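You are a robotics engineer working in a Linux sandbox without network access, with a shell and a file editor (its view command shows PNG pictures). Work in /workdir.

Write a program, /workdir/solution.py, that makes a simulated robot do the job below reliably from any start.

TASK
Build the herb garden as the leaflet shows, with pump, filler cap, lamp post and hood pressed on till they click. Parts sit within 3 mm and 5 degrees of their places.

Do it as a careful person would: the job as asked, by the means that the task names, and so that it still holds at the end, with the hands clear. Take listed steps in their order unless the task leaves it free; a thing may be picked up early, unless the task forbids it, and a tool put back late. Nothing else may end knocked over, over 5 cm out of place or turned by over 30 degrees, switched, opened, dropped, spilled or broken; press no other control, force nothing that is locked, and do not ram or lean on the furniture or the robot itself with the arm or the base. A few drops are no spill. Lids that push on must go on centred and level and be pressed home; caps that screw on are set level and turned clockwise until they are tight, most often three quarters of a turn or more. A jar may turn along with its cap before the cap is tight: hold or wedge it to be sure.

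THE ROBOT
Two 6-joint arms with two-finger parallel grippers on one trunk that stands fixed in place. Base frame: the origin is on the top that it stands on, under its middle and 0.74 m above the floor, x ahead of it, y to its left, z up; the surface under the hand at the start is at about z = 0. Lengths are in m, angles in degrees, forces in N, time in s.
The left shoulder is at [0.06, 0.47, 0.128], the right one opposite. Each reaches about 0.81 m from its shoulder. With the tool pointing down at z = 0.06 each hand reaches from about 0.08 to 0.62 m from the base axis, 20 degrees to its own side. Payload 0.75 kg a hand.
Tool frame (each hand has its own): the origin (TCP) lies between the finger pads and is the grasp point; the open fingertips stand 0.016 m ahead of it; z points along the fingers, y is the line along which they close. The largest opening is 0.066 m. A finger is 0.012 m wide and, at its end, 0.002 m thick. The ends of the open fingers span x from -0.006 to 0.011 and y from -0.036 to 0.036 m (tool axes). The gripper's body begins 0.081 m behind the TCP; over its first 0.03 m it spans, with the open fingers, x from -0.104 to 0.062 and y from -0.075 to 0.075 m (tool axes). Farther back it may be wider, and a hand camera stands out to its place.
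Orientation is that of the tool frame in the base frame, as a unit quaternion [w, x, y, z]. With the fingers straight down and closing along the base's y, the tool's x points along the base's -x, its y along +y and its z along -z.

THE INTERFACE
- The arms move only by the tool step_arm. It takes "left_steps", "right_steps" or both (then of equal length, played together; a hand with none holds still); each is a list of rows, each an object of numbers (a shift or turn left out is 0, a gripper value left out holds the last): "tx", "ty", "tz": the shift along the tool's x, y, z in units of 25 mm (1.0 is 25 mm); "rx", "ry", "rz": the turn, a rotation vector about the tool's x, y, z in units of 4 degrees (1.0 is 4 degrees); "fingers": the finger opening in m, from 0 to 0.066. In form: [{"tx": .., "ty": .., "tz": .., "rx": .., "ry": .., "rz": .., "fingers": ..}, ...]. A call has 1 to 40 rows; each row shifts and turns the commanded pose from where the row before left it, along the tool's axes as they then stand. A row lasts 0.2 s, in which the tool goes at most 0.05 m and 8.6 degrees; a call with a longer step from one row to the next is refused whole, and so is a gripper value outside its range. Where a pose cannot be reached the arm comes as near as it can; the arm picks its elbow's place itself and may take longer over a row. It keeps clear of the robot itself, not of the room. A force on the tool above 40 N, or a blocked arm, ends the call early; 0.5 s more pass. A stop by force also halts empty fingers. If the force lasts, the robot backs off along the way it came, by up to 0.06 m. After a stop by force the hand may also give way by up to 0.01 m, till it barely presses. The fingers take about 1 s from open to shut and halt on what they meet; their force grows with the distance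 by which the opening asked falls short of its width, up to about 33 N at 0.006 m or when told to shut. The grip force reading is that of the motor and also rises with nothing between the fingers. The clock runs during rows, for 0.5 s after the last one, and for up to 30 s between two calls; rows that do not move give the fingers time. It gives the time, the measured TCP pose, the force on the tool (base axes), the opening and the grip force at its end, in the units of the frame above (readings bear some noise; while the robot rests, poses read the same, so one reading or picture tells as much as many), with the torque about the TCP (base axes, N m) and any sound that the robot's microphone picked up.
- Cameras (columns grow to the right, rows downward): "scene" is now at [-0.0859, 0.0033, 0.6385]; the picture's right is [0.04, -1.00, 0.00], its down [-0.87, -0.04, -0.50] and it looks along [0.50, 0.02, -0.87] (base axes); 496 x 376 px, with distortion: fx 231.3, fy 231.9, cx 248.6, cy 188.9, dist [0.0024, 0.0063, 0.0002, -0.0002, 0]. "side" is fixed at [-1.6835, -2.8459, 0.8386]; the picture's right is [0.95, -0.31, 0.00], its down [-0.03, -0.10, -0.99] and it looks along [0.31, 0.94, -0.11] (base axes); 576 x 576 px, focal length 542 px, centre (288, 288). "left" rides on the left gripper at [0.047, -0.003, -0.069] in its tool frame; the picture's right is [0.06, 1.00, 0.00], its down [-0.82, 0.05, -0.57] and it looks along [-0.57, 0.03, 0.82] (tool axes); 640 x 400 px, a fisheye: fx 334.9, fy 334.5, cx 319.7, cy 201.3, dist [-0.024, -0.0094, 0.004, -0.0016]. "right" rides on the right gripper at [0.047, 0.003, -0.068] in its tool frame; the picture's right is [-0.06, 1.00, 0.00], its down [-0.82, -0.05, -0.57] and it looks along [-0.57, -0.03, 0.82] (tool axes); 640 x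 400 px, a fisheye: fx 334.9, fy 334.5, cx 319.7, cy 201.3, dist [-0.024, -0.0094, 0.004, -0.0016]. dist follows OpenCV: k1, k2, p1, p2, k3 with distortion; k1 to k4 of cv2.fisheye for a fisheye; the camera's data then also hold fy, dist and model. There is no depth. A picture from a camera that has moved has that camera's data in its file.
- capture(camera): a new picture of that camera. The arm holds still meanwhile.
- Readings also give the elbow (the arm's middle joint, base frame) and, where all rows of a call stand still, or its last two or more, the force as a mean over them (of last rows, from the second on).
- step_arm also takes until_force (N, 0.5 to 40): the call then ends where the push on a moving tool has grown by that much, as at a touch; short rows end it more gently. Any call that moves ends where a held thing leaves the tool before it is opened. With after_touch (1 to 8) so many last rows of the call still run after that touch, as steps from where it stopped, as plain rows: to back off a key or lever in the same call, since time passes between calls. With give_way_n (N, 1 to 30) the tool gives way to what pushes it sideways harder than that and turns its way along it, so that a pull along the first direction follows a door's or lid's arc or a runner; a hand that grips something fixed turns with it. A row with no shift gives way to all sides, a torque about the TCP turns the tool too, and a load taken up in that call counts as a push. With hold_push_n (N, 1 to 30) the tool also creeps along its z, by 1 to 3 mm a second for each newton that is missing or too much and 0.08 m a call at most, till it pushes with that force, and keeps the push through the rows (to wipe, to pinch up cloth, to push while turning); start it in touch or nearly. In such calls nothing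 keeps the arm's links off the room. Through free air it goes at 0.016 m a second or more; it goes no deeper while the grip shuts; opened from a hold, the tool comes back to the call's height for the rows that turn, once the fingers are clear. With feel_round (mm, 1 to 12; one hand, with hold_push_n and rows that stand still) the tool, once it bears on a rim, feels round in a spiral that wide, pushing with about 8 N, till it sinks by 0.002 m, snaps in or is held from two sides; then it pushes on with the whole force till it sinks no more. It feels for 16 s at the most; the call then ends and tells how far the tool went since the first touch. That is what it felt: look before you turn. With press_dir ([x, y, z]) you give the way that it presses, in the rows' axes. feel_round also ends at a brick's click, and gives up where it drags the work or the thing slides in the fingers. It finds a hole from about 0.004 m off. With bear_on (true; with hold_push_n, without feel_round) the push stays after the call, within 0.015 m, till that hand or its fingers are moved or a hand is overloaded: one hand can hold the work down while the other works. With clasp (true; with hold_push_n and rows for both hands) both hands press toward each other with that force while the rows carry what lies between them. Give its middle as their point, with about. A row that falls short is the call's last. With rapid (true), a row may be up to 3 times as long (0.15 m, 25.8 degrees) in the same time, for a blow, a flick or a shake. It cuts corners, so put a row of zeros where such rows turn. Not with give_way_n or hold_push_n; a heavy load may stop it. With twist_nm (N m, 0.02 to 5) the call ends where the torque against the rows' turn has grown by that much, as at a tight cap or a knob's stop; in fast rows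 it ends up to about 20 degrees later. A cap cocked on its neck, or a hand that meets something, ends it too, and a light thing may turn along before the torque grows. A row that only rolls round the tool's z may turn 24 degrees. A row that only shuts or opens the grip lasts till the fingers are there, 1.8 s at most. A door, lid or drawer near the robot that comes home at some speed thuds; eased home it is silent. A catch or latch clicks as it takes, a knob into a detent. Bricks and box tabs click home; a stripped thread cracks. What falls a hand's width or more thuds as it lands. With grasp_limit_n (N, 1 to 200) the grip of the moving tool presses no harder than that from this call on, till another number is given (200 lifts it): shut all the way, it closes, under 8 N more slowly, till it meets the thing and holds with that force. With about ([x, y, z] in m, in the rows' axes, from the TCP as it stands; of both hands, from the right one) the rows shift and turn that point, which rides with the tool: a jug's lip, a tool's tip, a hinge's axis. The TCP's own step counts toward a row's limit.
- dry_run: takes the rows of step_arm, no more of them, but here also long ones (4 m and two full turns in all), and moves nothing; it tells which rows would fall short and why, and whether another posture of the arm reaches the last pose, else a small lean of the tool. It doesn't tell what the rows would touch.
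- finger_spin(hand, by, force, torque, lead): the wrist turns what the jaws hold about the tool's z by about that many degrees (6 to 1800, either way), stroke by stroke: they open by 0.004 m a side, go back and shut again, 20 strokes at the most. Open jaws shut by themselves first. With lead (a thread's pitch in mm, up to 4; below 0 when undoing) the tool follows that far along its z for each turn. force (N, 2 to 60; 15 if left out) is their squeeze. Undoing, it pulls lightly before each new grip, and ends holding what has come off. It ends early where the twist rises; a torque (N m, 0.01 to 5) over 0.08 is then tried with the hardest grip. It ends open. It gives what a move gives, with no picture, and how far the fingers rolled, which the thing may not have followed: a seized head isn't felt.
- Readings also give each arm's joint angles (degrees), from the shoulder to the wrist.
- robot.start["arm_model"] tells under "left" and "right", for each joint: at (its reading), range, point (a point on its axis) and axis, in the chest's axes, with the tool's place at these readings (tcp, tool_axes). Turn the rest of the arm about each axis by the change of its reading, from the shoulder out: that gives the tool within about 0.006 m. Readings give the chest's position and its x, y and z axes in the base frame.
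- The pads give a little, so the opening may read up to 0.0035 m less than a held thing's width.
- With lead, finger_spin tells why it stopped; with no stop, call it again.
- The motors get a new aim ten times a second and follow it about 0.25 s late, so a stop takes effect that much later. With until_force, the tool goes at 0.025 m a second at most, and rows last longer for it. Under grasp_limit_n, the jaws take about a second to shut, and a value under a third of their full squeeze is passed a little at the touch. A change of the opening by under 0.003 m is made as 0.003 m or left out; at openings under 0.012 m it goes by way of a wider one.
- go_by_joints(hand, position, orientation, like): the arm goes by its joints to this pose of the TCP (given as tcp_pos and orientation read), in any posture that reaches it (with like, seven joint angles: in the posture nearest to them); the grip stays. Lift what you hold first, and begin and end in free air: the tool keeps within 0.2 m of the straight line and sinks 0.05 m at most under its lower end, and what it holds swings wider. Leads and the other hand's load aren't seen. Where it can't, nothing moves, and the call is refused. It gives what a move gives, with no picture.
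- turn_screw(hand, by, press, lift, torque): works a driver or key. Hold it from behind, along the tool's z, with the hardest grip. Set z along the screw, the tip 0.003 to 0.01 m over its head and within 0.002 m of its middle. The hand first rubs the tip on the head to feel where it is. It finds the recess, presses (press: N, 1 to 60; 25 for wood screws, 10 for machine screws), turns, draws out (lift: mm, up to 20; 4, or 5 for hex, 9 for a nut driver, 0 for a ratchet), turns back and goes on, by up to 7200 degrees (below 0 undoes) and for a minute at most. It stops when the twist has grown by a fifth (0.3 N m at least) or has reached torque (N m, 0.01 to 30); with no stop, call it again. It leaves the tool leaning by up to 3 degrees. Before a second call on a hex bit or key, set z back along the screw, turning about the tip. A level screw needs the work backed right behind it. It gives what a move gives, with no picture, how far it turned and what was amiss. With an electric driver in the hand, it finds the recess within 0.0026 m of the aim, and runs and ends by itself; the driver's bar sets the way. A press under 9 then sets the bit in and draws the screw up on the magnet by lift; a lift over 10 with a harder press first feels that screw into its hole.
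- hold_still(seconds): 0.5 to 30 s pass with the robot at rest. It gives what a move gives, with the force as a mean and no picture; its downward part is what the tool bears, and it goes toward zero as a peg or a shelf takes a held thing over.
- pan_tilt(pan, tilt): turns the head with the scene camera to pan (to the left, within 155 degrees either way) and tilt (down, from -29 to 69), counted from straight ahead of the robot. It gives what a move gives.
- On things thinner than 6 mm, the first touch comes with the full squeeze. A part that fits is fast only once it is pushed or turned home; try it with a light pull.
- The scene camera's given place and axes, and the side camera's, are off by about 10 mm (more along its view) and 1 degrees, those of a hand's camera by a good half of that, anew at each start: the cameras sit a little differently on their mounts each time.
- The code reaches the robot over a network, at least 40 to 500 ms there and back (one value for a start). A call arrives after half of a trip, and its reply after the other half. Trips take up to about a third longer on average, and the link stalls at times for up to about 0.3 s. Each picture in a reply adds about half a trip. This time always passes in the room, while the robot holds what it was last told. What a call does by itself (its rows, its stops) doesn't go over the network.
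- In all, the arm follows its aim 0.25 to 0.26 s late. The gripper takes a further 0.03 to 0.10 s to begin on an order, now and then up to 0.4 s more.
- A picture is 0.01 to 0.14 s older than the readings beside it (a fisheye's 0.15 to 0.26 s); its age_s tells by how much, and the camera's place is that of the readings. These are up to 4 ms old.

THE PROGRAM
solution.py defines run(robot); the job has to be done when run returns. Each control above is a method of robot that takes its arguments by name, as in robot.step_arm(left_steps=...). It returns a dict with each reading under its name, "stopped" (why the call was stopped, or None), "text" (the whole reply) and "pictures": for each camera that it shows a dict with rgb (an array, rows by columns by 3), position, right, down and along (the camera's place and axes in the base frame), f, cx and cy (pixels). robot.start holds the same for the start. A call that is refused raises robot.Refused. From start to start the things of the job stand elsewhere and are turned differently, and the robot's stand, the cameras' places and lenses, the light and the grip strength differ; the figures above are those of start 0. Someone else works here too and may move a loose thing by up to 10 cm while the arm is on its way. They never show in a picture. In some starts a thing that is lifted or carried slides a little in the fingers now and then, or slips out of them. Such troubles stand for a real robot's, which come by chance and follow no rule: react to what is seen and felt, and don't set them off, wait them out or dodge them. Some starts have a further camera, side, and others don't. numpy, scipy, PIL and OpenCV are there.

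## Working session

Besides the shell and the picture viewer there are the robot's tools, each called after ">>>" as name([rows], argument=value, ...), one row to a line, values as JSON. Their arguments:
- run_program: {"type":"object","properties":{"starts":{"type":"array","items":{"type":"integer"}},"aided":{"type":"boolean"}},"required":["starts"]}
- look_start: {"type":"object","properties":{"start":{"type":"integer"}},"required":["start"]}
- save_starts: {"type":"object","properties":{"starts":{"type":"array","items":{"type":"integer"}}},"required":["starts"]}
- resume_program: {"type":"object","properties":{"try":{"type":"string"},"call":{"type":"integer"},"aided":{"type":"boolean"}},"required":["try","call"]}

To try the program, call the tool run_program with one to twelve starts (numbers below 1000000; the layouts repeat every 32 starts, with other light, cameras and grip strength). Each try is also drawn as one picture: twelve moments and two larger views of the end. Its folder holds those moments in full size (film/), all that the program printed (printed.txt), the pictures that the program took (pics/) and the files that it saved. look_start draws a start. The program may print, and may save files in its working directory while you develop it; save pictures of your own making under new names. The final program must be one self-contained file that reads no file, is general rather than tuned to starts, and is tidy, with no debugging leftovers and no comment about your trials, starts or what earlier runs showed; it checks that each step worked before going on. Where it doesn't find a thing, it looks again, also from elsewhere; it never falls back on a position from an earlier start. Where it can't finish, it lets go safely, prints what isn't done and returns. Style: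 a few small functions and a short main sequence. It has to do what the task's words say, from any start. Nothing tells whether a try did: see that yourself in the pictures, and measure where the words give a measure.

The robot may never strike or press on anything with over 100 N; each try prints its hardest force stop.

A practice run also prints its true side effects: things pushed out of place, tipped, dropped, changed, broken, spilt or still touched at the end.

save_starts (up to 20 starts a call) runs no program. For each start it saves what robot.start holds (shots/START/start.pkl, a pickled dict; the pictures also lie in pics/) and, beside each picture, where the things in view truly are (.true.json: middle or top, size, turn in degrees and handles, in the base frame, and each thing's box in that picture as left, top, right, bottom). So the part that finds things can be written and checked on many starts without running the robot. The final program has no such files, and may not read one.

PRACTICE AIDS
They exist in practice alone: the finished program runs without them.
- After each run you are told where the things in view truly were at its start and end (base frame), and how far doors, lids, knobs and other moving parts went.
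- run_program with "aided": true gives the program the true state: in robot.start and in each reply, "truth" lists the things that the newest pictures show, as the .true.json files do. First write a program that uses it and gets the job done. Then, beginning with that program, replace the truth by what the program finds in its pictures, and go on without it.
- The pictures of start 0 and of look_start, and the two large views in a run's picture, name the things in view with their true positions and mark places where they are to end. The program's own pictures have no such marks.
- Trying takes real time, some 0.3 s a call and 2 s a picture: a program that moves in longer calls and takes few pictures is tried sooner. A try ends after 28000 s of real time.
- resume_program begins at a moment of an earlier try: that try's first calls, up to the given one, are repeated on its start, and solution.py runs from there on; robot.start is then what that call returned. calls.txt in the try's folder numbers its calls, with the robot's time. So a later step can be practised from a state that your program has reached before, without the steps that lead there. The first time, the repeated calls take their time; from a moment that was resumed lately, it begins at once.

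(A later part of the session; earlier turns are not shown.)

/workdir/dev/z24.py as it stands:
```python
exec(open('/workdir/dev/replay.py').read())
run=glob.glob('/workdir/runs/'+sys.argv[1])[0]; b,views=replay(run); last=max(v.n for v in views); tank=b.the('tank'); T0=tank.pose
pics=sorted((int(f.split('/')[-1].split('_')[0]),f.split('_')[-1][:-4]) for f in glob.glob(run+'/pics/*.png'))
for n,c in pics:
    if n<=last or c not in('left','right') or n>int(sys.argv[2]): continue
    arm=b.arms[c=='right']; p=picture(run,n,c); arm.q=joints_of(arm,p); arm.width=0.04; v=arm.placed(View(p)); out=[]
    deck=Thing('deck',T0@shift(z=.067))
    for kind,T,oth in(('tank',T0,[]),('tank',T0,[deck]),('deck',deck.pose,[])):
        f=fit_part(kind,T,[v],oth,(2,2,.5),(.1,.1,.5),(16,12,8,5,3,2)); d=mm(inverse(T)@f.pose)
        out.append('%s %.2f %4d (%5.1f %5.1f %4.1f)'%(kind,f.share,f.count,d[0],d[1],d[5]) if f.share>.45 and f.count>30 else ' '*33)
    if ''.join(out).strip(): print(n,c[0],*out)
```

View /workdir/tmp/b.png

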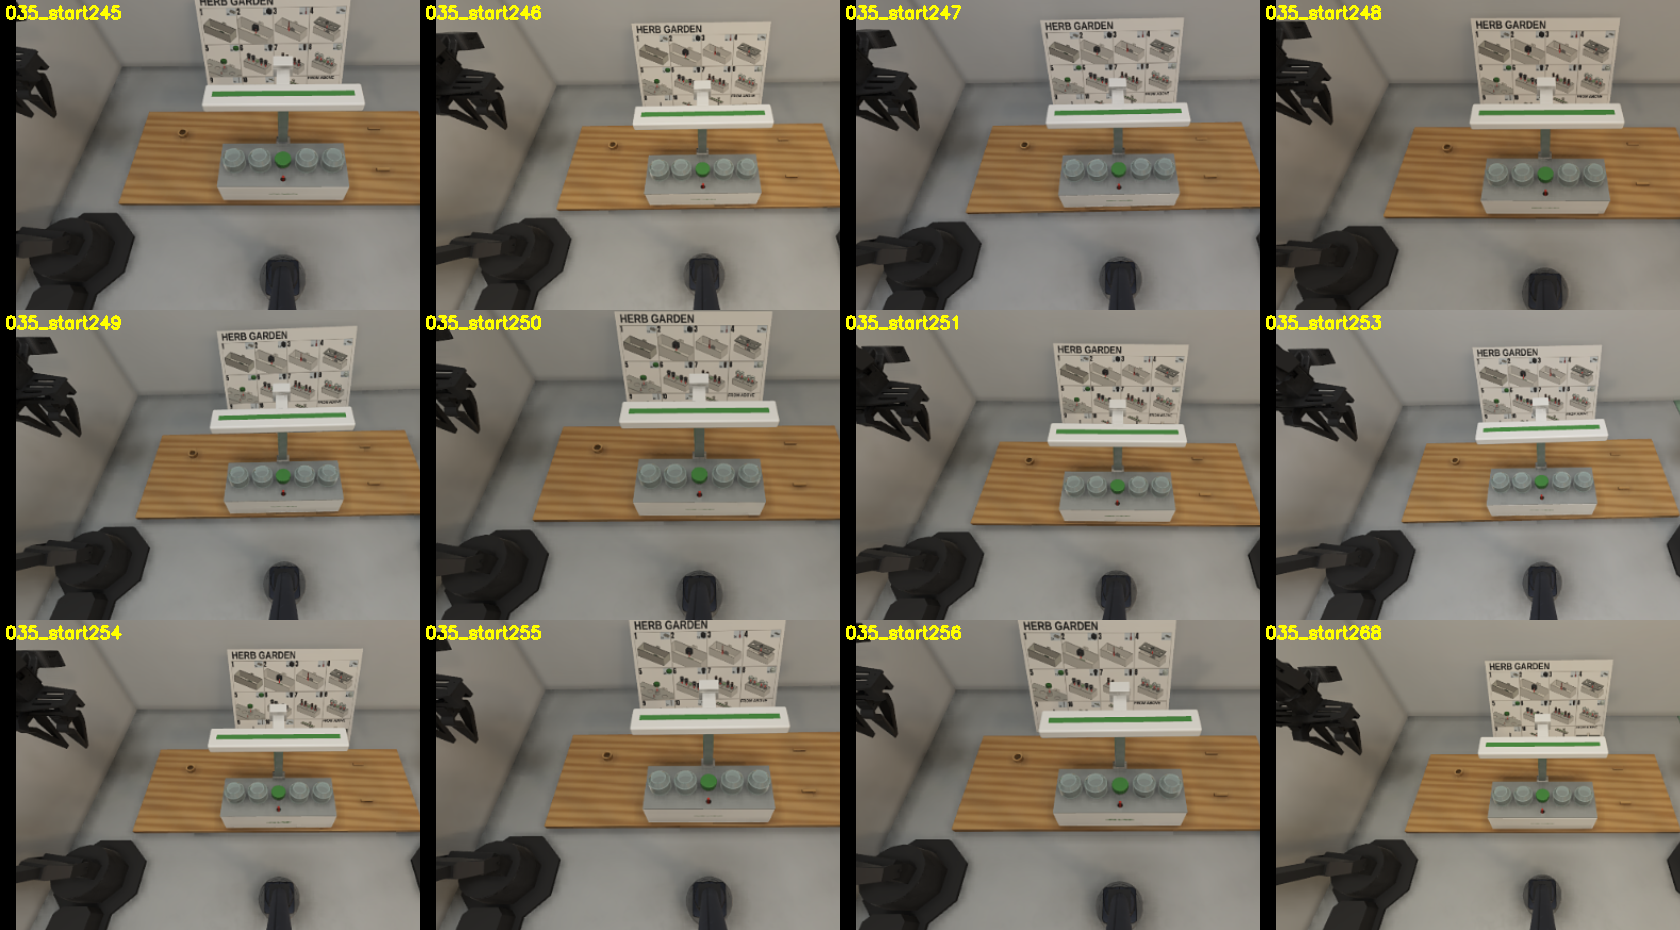

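```bash
cd /workdir && ls runs/035_start253 && ls runs/035_start253/pics | wc -l && time OMP_NUM_THREADS=1 timeout 500 python dev/z24.py 035_start253 300
```

```text
calls.txt
film
film.png
pics
printed.txt
solution.py
294
93 l tank 0.81   62 ( -2.8  -2.1  0.5) tank 0.94   35 ( -3.2  -2.0  0.0)                                  
113 l tank 0.89   38 ( -0.9  -0.6 -0.1) tank 0.89   38 ( -0.9  -0.6 -0.1)                                  
133 l tank 0.76   51 ( -0.2  -1.7 -0.2)                                                                    
145 l tank 0.61  214 ( -0.2   0.5 -0.1)                                                                    
161 l tank 0.55  213 ( -1.2   0.5 -0.1) tank 0.77   48 (  1.1   0.2  0.0)                                  
165 l tank 0.93   56 ( -1.2  -2.3  0.0) tank 0.93   56 ( -1.2  -2.3  0.0)                                  
173 l tank 0.66  543 (  0.1   0.3  0.1) tank 0.94  204 (  0.1  -0.0  0.1)                                  
177 l tank 0.62  514 (  0.1   0.4  0.1) tank 0.93  198 (  0.2   0.1  0.1) deck 0.45  177 ( -0.3  -2.1  0.1)
187 l tank 0.73  543 (  0.2   0.1  0.1) tank 0.99  193 (  0.3  -0.1  0.1) deck 0.48  196 ( -0.2  -1.4  0.1)
209 l                                   tank 0.90   42 (  0.3   0.5 -0.2) deck 0.92  170 (  0.5   0.0 -0.2)
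223 l                                                                     deck 0.68  207 (  0.7  -0.5 -0.1)
226 l                                                                     deck 0.64  195 (  0.8  -0.6 -0.1)
236 l                                                                     deck 0.67  213 (  0.6  -0.8  0.0)
248 l                                                                     deck 0.58   65 (  0.7  -0.4 -0.1)
251 l                                                                     deck 0.56   68 (  0.4  -0.3  0.0)
269 l                                                                     deck 0.66   67 (  1.0  -0.6 -0.1)
278 l                                                                     deck 0.55  202 (  0.4   0.0  0.0)
282 l                                                                     deck 0.49  191 (  0.4   0.6  0.0)
293 l                                                                     deck 0.54  178 (  0.4   0.5  0.0)
real	0m10.441s
user	0m10.052s
sys	0m0.272s
```

```bash
cd /workdir && ls runs/035_start253/pics/*.png | sed 's/.*\///' | sort -n | tail -3; time OMP_NUM_THREADS=1 timeout 500 python dev/z24.py 035_start253 3000 | tail -45; cat runs/035_start253/printed.txt | tail -20
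```

```text
707_right.png
710_right.png
724_right.png
251 l                                                                     deck 0.56   68 (  0.4  -0.3  0.0)
269 l                                                                     deck 0.66   67 (  1.0  -0.6 -0.1)
278 l                                                                     deck 0.55  202 (  0.4   0.0  0.0)
282 l                                                                     deck 0.49  191 (  0.4   0.6  0.0)
293 l                                                                     deck 0.54  178 (  0.4   0.5  0.0)
364 l tank 0.87  109 ( -0.8  -3.6  0.4) tank 0.87  109 ( -0.8  -3.6  0.4)                                  
366 l tank 0.77  176 ( -0.9  -2.4  0.7) tank 0.77  176 ( -0.9  -2.4  0.7)                                  
369 l tank 0.66   89 ( -4.6  -3.0  0.6) tank 0.79   39 ( -0.1  -0.2 -0.0) deck 1.00   42 ( -0.0  -0.0 -0.0)
383 l                                   tank 0.91   43 (  0.0   0.2  0.4) deck 0.48  176 ( -0.0  -0.2  0.4)
386 l                                   tank 0.94   62 (  0.5   0.2  0.3)                                  
397 l                                   tank 0.87   77 (  2.3  -0.7 -0.2) deck 0.51  228 (  1.7  -1.6 -0.2)
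400 l tank 0.47  600 (  2.3  -3.3  0.5) tank 0.76  299 (  2.0  -4.5  0.4) deck 0.71  162 (  1.8  -1.4 -0.4)
402 l                                   tank 1.00   53 (  2.1  -3.3 -0.2) deck 0.50  253 (  2.3  -3.7 -0.2)
404 l                                   tank 0.80   80 (  2.5  -3.9 -0.4) deck 0.46  219 (  2.3  -1.3 -0.3)
407 l                                   tank 0.94  132 (  1.6  -3.0 -0.4) deck 0.47  239 (  1.0  -1.7 -0.5)
409 l                                   tank 0.99   78 (  2.3  -2.3 -0.4) deck 0.58  187 (  0.3  -3.6 -0.5)
411 l                                   tank 0.81   88 (  0.7  -4.7  0.9) deck 0.51  114 (  0.8  -3.9  0.8)
421 l                                                                     deck 0.58   62 (  1.8  -3.2 -0.3)
423 l                                                                     deck 0.61   64 (  2.0  -3.6 -0.4)
442 l                                                                     deck 0.70   63 (  1.9  -3.2 -0.3)
444 l tank 0.48  182 ( -3.1  -0.9 -0.3) tank 0.61   38 (  2.0  -1.5 -0.2) deck 0.73   97 (  2.5  -1.5 -0.3)
453 l                                   tank 1.00   33 (  1.2  -2.8 -0.3)                                  
457 l                                   tank 0.47   78 (  2.0  -3.4  0.2)                                  
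471 l                                   tank 0.53   75 (  1.9  -3.7  0.3)                                  
481 l                                   tank 0.71  112 (  1.8  -2.8 -0.4)                                  
483 l                                   tank 0.69  107 (  1.6  -2.9 -0.5)                                  
493 l                                   tank 0.72  104 (  2.3  -3.6 -0.5)                                  
495 l tank 0.86   59 (  0.8   0.5 -0.4) tank 0.86   59 (  0.8   0.5 -0.4)                                  
516 l tank 0.48  143 (  8.3   2.0 -0.7)                                   deck 0.62   66 (  1.2   0.9 -0.7)
519 r tank 0.46  196 ( -0.1   0.8 -0.2) tank 0.47  116 ( -0.2   0.0 -0.1) deck 0.60   75 (  0.2  -2.4 -0.0)
546 r                                   tank 0.60   52 (  0.0   0.7  0.1) deck 0.55   80 (  1.6  -1.4 -0.4)
553 r                                   tank 0.94   52 (  1.0  -3.1 -0.2) deck 0.46  121 (  1.6   0.6 -0.4)
556 r                                   tank 0.96   52 (  1.2  -3.3 -0.2)                                  
570 r                                   tank 0.96   52 (  1.0  -3.3 -0.2) deck 0.53  119 (  1.7   0.5 -0.4)
579 r                                   tank 0.52  100 (  3.6  -2.4 -0.7) deck 0.57  159 (  1.7  -4.3 -0.4)
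581 r                                   tank 0.79   66 (  1.7  -4.3  0.7) deck 0.50  154 (  1.5   1.7 -0.4)
591 r                                   tank 0.71   84 (  1.7  -1.4 -1.4) deck 0.55  160 (  1.4  -4.6 -0.4)
602 r                                   tank 0.82   73 (  3.1  -3.1 -0.3)                                  
604 r                                   tank 0.93   69 (  3.2  -2.8 -0.2)                                  
618 r                                   tank 0.90   67 (  2.7  -3.2 -0.2)                                  
621 r tank 0.91   33 ( -0.9  -0.2 -0.5) tank 0.91   33 ( -0.9  -0.2 -0.5)                                  
629 r                                   tank 0.51   94 (  2.8  -1.9 -0.4) deck 0.51   35 (  2.1   0.0 -0.2)
631 r                                   tank 0.68   50 ( -1.6  -2.5 -0.2) deck 0.45   31 (  1.9   0.0 -0.3)
643 r                                   tank 0.48   52 ( -0.1  -2.5 -0.1) deck 0.78   36 (  1.6   0.0 -0.5)
682 r                                   tank 0.66  222 (  0.4  -3.8 -0.5)                                  
Trying again: the pot is not to be seen where it was
The herb garden is built.
real	0m7.151s
user	0m6.712s
sys	0m0.408s
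```

```bash
cd /workdir && time OMP_NUM_THREADS=1 timeout 500 python dev/z24.py 035_start254 3000 | tail -70; cat runs/035_start254/printed.txt | tail -20
```

```text
124 l tank 0.73  418 (  0.8  -0.2  0.2) tank 0.83  272 (  1.2   0.7  0.4) deck 0.54  100 (  1.6   1.0 -0.9)
127 l tank 0.65  453 (  0.2  -1.3  0.1) tank 0.74  263 ( -0.6  -2.5  0.1)                                  
129 l tank 0.79   58 ( -0.5  -0.6 -0.1) tank 0.74   46 ( -0.1  -0.5 -0.1)                                  
148 l tank 0.59  332 (  0.2  -0.0  0.1) tank 0.95   84 (  0.1  -0.0  0.1)                                  
152 l tank 0.59  270 (  0.0  -0.1  0.1) tank 0.94   67 (  0.1  -0.1  0.1)                                  
164 l tank 0.64  331 (  1.3   1.8  0.1) tank 0.95   74 (  1.4  -0.0  0.1)                                  
175 l tank 0.68  541 (  0.9   2.1  0.1) tank 0.89  141 (  1.1   1.6  0.2)                                  
180 l tank 0.67  539 (  0.8   2.2  0.1) tank 0.90  154 (  0.9   1.8  0.2)                                  
189 l tank 0.76  542 (  0.9   1.8  0.1) tank 1.00  141 (  1.1   1.7  0.1)                                  
194 r tank 0.93   74 ( -0.6   1.7  0.1) tank 0.93   74 ( -0.6   1.7  0.1)                                  
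223 r                                                                     deck 0.91  241 (  1.3   1.5  0.1)
238 l                                                                     deck 0.68  248 (  1.4   0.5  0.0)
241 l                                                                     deck 0.66  235 (  1.4   1.0  0.1)
253 l                                                                     deck 0.70  252 (  1.1   0.9  0.1)
264 l                                                                     deck 0.64   78 (  1.5   1.6 -0.0)
269 l                                                                     deck 0.65   79 (  1.4   1.8 -0.0)
283 l                                                                     deck 0.67   81 (  1.8   2.0 -0.0)
286 l                                   tank 0.80   86 ( -0.8  -0.2  0.1) deck 0.79  187 (  0.4   1.8  0.1)
293 l                                   tank 0.98   49 (  1.3   1.9  0.1)                                  
296 l                                   tank 0.73   74 (  1.7   0.8  0.7)                                  
312 l                                   tank 0.80   70 (  1.7   0.8  0.8)                                  
346 l                                   tank 0.76  139 (  0.9   3.3 -0.9) deck 0.64  154 (  0.9   3.6 -0.1)
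350 l                                   tank 0.94  114 (  0.8   2.1  0.3) deck 0.66  147 (  1.0   2.8 -0.0)
360 l                                   tank 0.83  130 (  1.1   1.8  0.4) deck 0.62  146 (  1.3   2.1 -0.0)
370 l                                                                     deck 0.56   79 (  1.4   2.4 -0.1)
373 l                                                                     deck 0.60   81 (  1.7   2.3 -0.1)
388 l                                                                     deck 0.68   82 (  1.6   2.1 -0.0)
398 l                                   tank 0.82  129 (  1.5   1.5  0.4) deck 0.47  180 (  1.0   2.0 -0.0)
402 l                                   tank 0.78  127 (  1.5   1.2  0.4)                                  
412 l                                   tank 0.79  127 (  1.6   1.3  0.3)                                  
424 l                                                                     deck 0.49  213 (  0.9   2.9  0.1)
428 l                                   tank 0.52   77 (  1.2   1.5  0.1) deck 0.51  201 (  0.7   2.7  0.0)
440 l                                   tank 0.78   77 (  0.8   1.8  0.0) deck 0.58  191 (  0.7   2.8  0.0)
450 l                                   tank 0.74  141 (  1.0   3.1 -0.8) deck 0.56  158 (  0.7   3.6 -0.1)
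452 l                                   tank 0.78  137 (  1.1   3.1 -0.9) deck 0.64  149 (  0.8   3.7 -0.1)
467 l                                   tank 0.83  139 (  1.0   1.9  0.4) deck 0.66  150 (  1.0   2.0 -0.0)
471 r                                   tank 0.51   45 (  0.3   3.0  0.1) deck 0.58  212 (  1.8  -0.5 -0.4)
478 r                                                                     deck 0.45   75 (  0.5  -0.9  0.0)
499 r                                                                     deck 0.56   77 (  0.7   2.5 -0.0)
501 r                                   tank 0.97   37 ( -2.3   3.7 -0.1) deck 0.48  112 ( -0.4   1.2  0.1)
532 r tank 0.76   67 (  0.3   3.7 -0.1) tank 0.76   67 (  0.3   3.7 -0.1)                                  
539 r                                   tank 0.72   60 (  1.2   0.5  0.8) deck 0.52  166 (  0.7   1.3  0.1)
543 r                                   tank 0.97   39 (  1.1   1.6  0.1) deck 0.59  162 (  0.9   1.5  0.1)
557 r                                   tank 0.81   63 (  1.6   0.8  0.8) deck 0.49  175 (  1.0   0.4  0.0)
566 r                                   tank 0.81   52 (  1.3   1.8  0.3)                                  
582 r tank 0.90   41 ( -1.2   4.4 -0.3) tank 0.90   41 ( -1.2   4.4 -0.3)                                  
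589 r                                   tank 0.57   93 (  1.3   2.5  0.1)                                  
593 r                                   tank 0.60   91 (  1.2   2.5  0.1)                                  
609 r                                   tank 0.57   94 (  1.4   2.6  0.1)                                  
615 r                                   tank 0.45  234 (  0.3   2.1  0.0) deck 0.50  231 (  2.9   2.8  0.1)
639 r                                   tank 0.51  115 ( -2.9  -0.6  0.3)                                  
Trying again: the left arm did not arrive (stopped in row 15 (left hand): the held thing left the tool; the commanded pose is now the measured one)
The herb garden is built.
real	0m10.602s
user	0m10.127s
sys	0m0.412s
```

```bash
cd /workdir && sed -n 380,402p runs/035_start253/calls.txt | cut -c1-220; echo; sed -n 146,166p runs/035_start254/calls.txt | cut -c1-220; ls runs/035_start253/pics/{38,39,40}?_*.png; cat dev/mont.py
```

```text
380 761.4 s step_arm
381 762.7 s step_arm
382 764.3 s step_arm
383 766.0 s step_arm
384 767.6 s step_arm
385 769.5 s step_arm
386 771.4 s step_arm
387 773.3 s step_arm
388 774.5 s step_arm
389 775.8 s step_arm
390 777.0 s step_arm
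391 778.3 s step_arm
392 779.5 s step_arm
393 780.8 s step_arm
394 783.0 s step_arm
395 783.2 s capture
396 791.2 s step_arm
397 791.5 s capture
398 793.5 s step_arm
399 795.2 s step_arm
400 796.8 s step_arm
401 798.0 s step_arm
402 799.9 s step_arm

146 391.3 s capture
147 393.6 s step_arm
148 395.7 s step_arm
149 397.7 s step_arm
150 399.7 s step_arm
151 401.3 s step_arm
152 402.8 s step_arm
153 404.8 s step_arm
154 407.5 s step_arm
155 408.1 s capture
156 414.7 s step_arm
157 416.4 s step_arm
158 424.4 s step_arm
159 424.9 s capture
160 427.3 s step_arm
161 429.3 s step_arm
162 431.4 s step_arm
163 433.4 s step_arm
164 435.4 s step_arm
165 437.3 s step_arm
166 438.9 s step_arm
runs/035_start253/pics/383_left.png
runs/035_start253/pics/386_left.png
runs/035_start253/pics/397_left.png
runs/035_start253/pics/400_left.png
runs/035_start253/pics/402_left.png
runs/035_start253/pics/404_left.png
runs/035_start253/pics/407_left.png
runs/035_start253/pics/409_left.png
import sys, pickle, cv2, numpy as np
# usage: mont.py out cols scale rot files...
out, cols, sc, rot = sys.argv[1], int(sys.argv[2]), float(sys.argv[3]), int(sys.argv[4])
ims=[]
for f in sys.argv[5:]:
    im = pickle.load(open(f,'rb'))['rgb'][:,:,::-1].copy() if f.endswith('.pkl') else cv2.imread(f)
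    if rot: im=im[::-1,::-1].copy()
    im=cv2.resize(im,None,fx=sc,fy=sc,interpolation=cv2.INTER_CUBIC if sc>1 else cv2.INTER_AREA)
    cv2.putText(im,f.split('/')[-1][:-4],(5,18),0,0.55,(0,255,255),2)
    ims.append(im)
h=max(i.shape[0] for i in ims); w=max(i.shape[1] for i in ims)
ims=[cv2.copyMakeBorder(i,0,h-i.shape[0],0,w-i.shape[1],0) for i in ims]
while len(ims)%cols: ims.append(ims[0]*0)
cv2.imwrite(out,np.vstack([np.hstack(ims[i:i+cols]) for i in range(0,len(ims),cols)]))
```

```bash
cd /workdir && P=runs/035_start253/pics; python dev/mont.py tmp/a.png 3 0.85 1 $P/364_left.png $P/369_left.png $P/383_left.png $P/386_left.png $P/397_left.png $P/400_left.png $P/402_left.png $P/404_left.png $P/407_left.png; sed -n 355,425p runs/035_start253/calls.txt | awk '{printf "%s %s %s; ", $1,$2,$4}'; wc -l src/*.py
```

```text
355 710.8 capture; 356 714.8 step_arm; 357 715.0 capture; 358 719.8 step_arm; 359 720.0 capture; 360 724.1 step_arm; 361 724.3 capture; 362 728.1 step_arm; 363 728.2 capture; 364 732.3 step_arm; 365 732.5 capture; 366 735.8 step_arm; 367 739.7 step_arm; 368 739.8 capture; 369 741.8 step_arm; 370 743.5 step_arm; 371 745.1 step_arm; 372 747.1 step_arm; 373 749.4 step_arm; 374 754.8 step_arm; 375 755.0 capture; 376 757.0 step_arm; 377 757.1 capture; 378 758.9 step_arm; 379 760.1 step_arm; 380 761.4 step_arm; 381 762.7 step_arm; 382 764.3 step_arm; 383 766.0 step_arm; 384 767.6 step_arm; 385 769.5 step_arm; 386 771.4 step_arm; 387 773.3 step_arm; 388 774.5 step_arm; 389 775.8 step_arm; 390 777.0 step_arm; 391 778.3 step_arm; 392 779.5 step_arm; 393 780.8 step_arm; 394 783.0 step_arm; 395 783.2 capture; 396 791.2 step_arm; 397 791.5 capture; 398 793.5 step_arm; 399 795.2 step_arm; 400 796.8 step_arm; 401 798.0 step_arm; 402 799.9 step_arm; 403 802.1 step_arm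; 404 808.1 step_arm; 405 808.2 capture; 406 810.2 step_arm; 407 811.5 step_arm; 408 812.7 step_arm; 409 812.9 capture; 410 814.2 step_arm; 411 815.9 step_arm; 412 817.7 step_arm; 413 819.4 step_arm; 414 821.2 step_arm; 415 822.9 step_arm; 416 824.1 step_arm; 417 825.4 step_arm; 418 826.7 step_arm; 419 827.9 step_arm; 420 829.2 step_arm; 421 830.4 step_arm; 422 832.7 step_arm; 423 832.8 capture; 424 840.3 step_arm; 425 840.5 capture;    66 src/a_geom.py
   54 src/b_kin.py
  272 src/c_view.py
   77 src/d_parts.py
  221 src/e_arm.py
  302 src/f_plan.py
  354 src/g_find.py
  210 src/h_job.py
  303 src/i_work.py
   94 src/j_main.py
 1953 total
```

View /workdir/tmp/a.png

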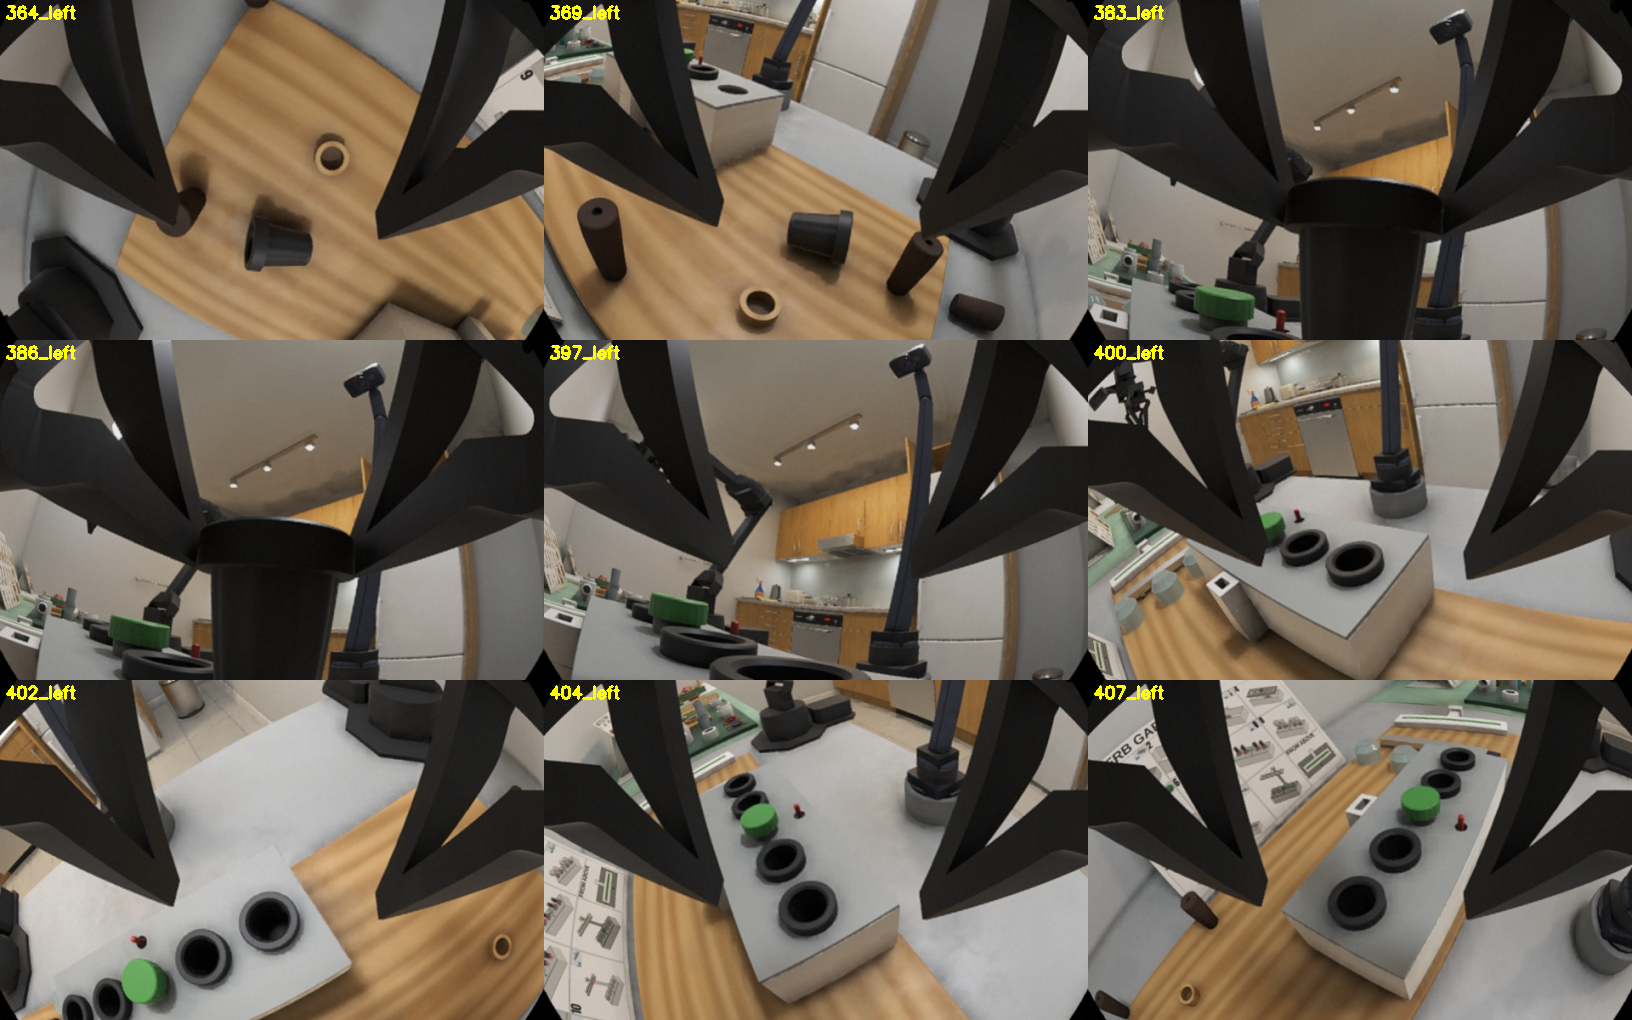

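View /workdir/runs/035_start253/film.png

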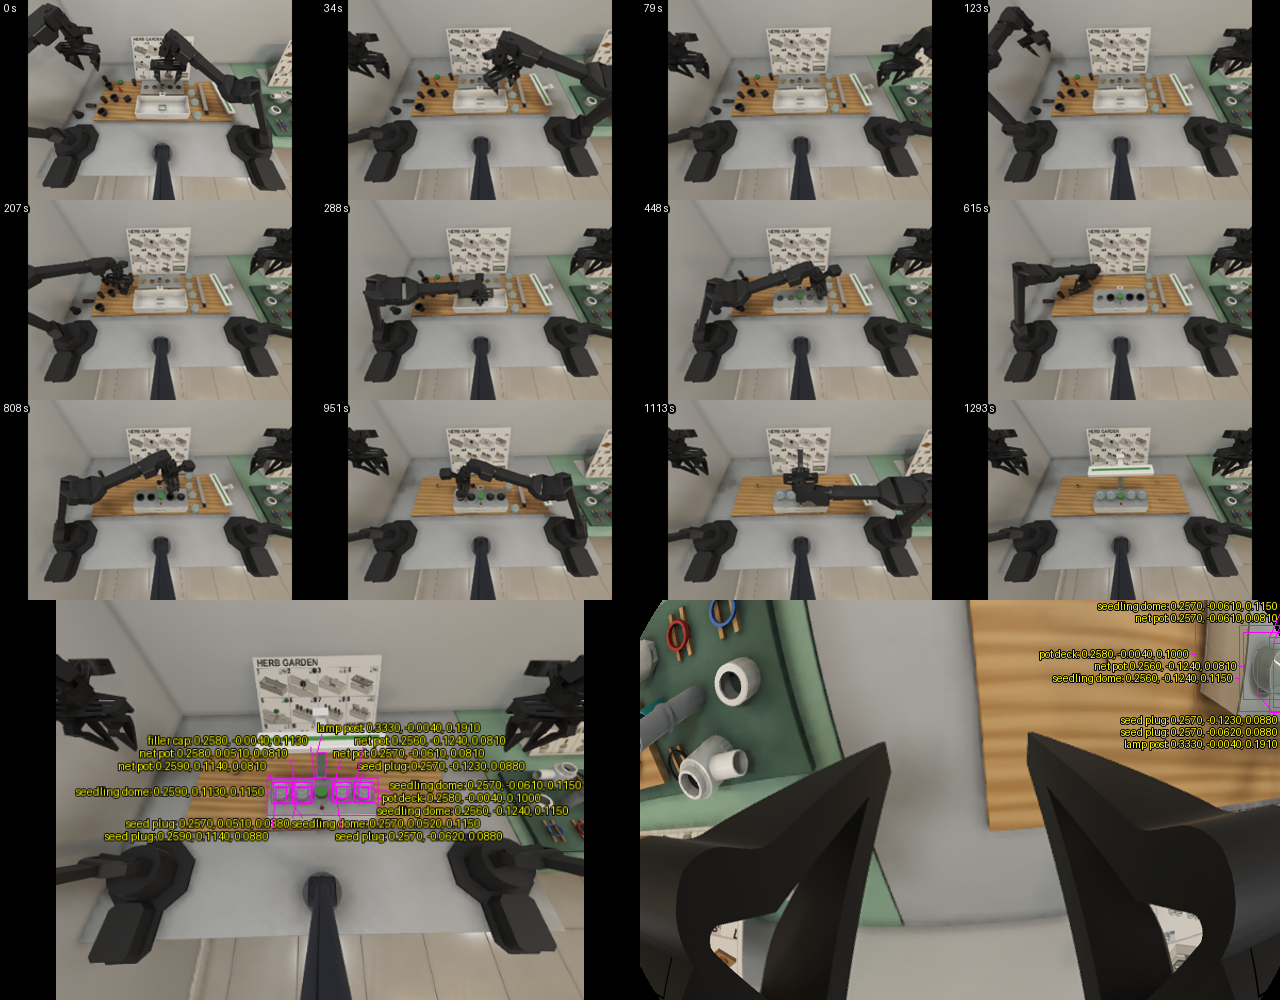

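```bash
cd /workdir && python -m py_compile solution.py && grep -nE "open\(|pickle|np\.load|imread|imwrite|truth|np\.save|sleep|TODO|debug|start[ _]?[0-9]|trial|earlier run" solution.py; grep -nE "^(import|from) " solution.py; grep -n "print(" solution.py; sed -n 1,20p solution.py; tail -95 solution.py; cmp solution.py runs/035_start253/solution.py && echo "identical to the tried file"
```

```text
1:import math
2:import re
3:from collections import Counter, namedtuple
4:from functools import lru_cache
6:import numpy as np
7:import cv2
8:from numpy.linalg import inv as inverse
9:from scipy.ndimage import gaussian_filter, maximum_filter
10:from scipy.spatial.transform import Rotation
1907:            print('Trying again:', trouble)
1928:        print('Stopped:', trouble)
1931:    print('Not done: ' + ', '.join(left) if left else 'The herb garden is built.')
import math
import re
from collections import Counter, namedtuple
from functools import lru_cache

import numpy as np
import cv2
from numpy.linalg import inv as inverse
from scipy.ndimage import gaussian_filter, maximum_filter
from scipy.spatial.transform import Rotation

X, Y, Z = np.eye(3)


# ---------------------------------------------------------------- poses

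def unit(v):
    v = np.asarray(v, float)
    return v / (np.linalg.norm(v, axis=-1, keepdims=True) + 1e-12)

            return set_down(bench, plan, wary=True)
    parts[0].in_doubt = True
    raise Trouble('the %s cannot be reached' % seat.kind)


# ---------------------------------------------------------------- the job

MOST_STEPS = 20


def put_away(bench, arm):
    """Frees a hand: sets what it still holds down in the open, or else back where it came from."""
    part = arm.load
    arm.step([STILL] * 6)
    if not arm.has_hold():
        return let_go(arm)
    see_load(arm, arm.look())
    way, things = Plan(0, arm, arm.grip._replace(pose=inverse(arm.held)), None), bench.without(part)
    for tilt in HANDLING[part.kind].rests + (180,):
        for plan in plans_to_rest([way], part, things, tilt):
            return set_down(bench, plan)
    return set_down(bench, way._replace(goal=arm.source))


def drop_off(arm):
    """Lowers what the hand holds till it bears on something, and lets go."""
    for _ in range(40):
        T = shift(z=-0.01) @ arm.tool
        if arm.line(arm.tool, T) is None or not lower(arm, T):
            break
    let_go(arm)


def next_step(bench, seat):
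    """Does what is most pressing: frees a hand, looks for a part, fetches one, presses it home or ticks it off."""
    for arm in bench.arms:
        if arm.load:
            return put_away(bench, arm)
    for thing in bench.things:
        if thing.in_doubt:
            return bench.look_for(thing)
    if bench.missing() and not bench.sweeps:
        return bench.look_everywhere()
    for other in open_seats(bench):
        part = other.kind == seat.kind and part_in(bench, other)
        if part and (part.clicked or not seat.force):
            return tick_off(bench, other, part)
    part = part_in(bench, seat)
    return push_home(bench, seat, part) if part and part.pushes < 2 else work_on(bench, seat)


def tick_off(bench, seat, part):
    if part.clicked:
        part.pose = seat_poses(bench, seat)[0]
    bench.built[part], part.in_doubt = seat, False


def open_seats(bench):
    return [seat for seat in SEATS if seat not in bench.built.values()]


def build(bench):
    """Fills the seats in their order, and gives up at one that takes too many steps."""
    steps = Counter()
    while open_seats(bench) and max(steps.values(), default=0) < MOST_STEPS:
        seat = open_seats(bench)[0]
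        steps[seat] += 1
        try:
            next_step(bench, seat)
        except (Trouble, bench.robot.Refused) as trouble:
            print('Trying again:', trouble)
            if any(arm.stopped for arm in bench.arms):
                bench.doubt_domes()


def stand_back(bench):
    for arm in bench.arms:
        try:
            if arm.load:
                drop_off(arm)
            bench.park(arm)
        except (Trouble, bench.robot.Refused):
            rise(arm, 0.1)


def run(robot):
    bench = Bench(robot)
    try:
        bench.survey()
        build(bench)
    except Exception as trouble:
        print('Stopped:', trouble)
    stand_back(bench)
    left = [seat.kind for seat in open_seats(bench)]
    print('Not done: ' + ', '.join(left) if left else 'The herb garden is built.')
identical to the tried file
```

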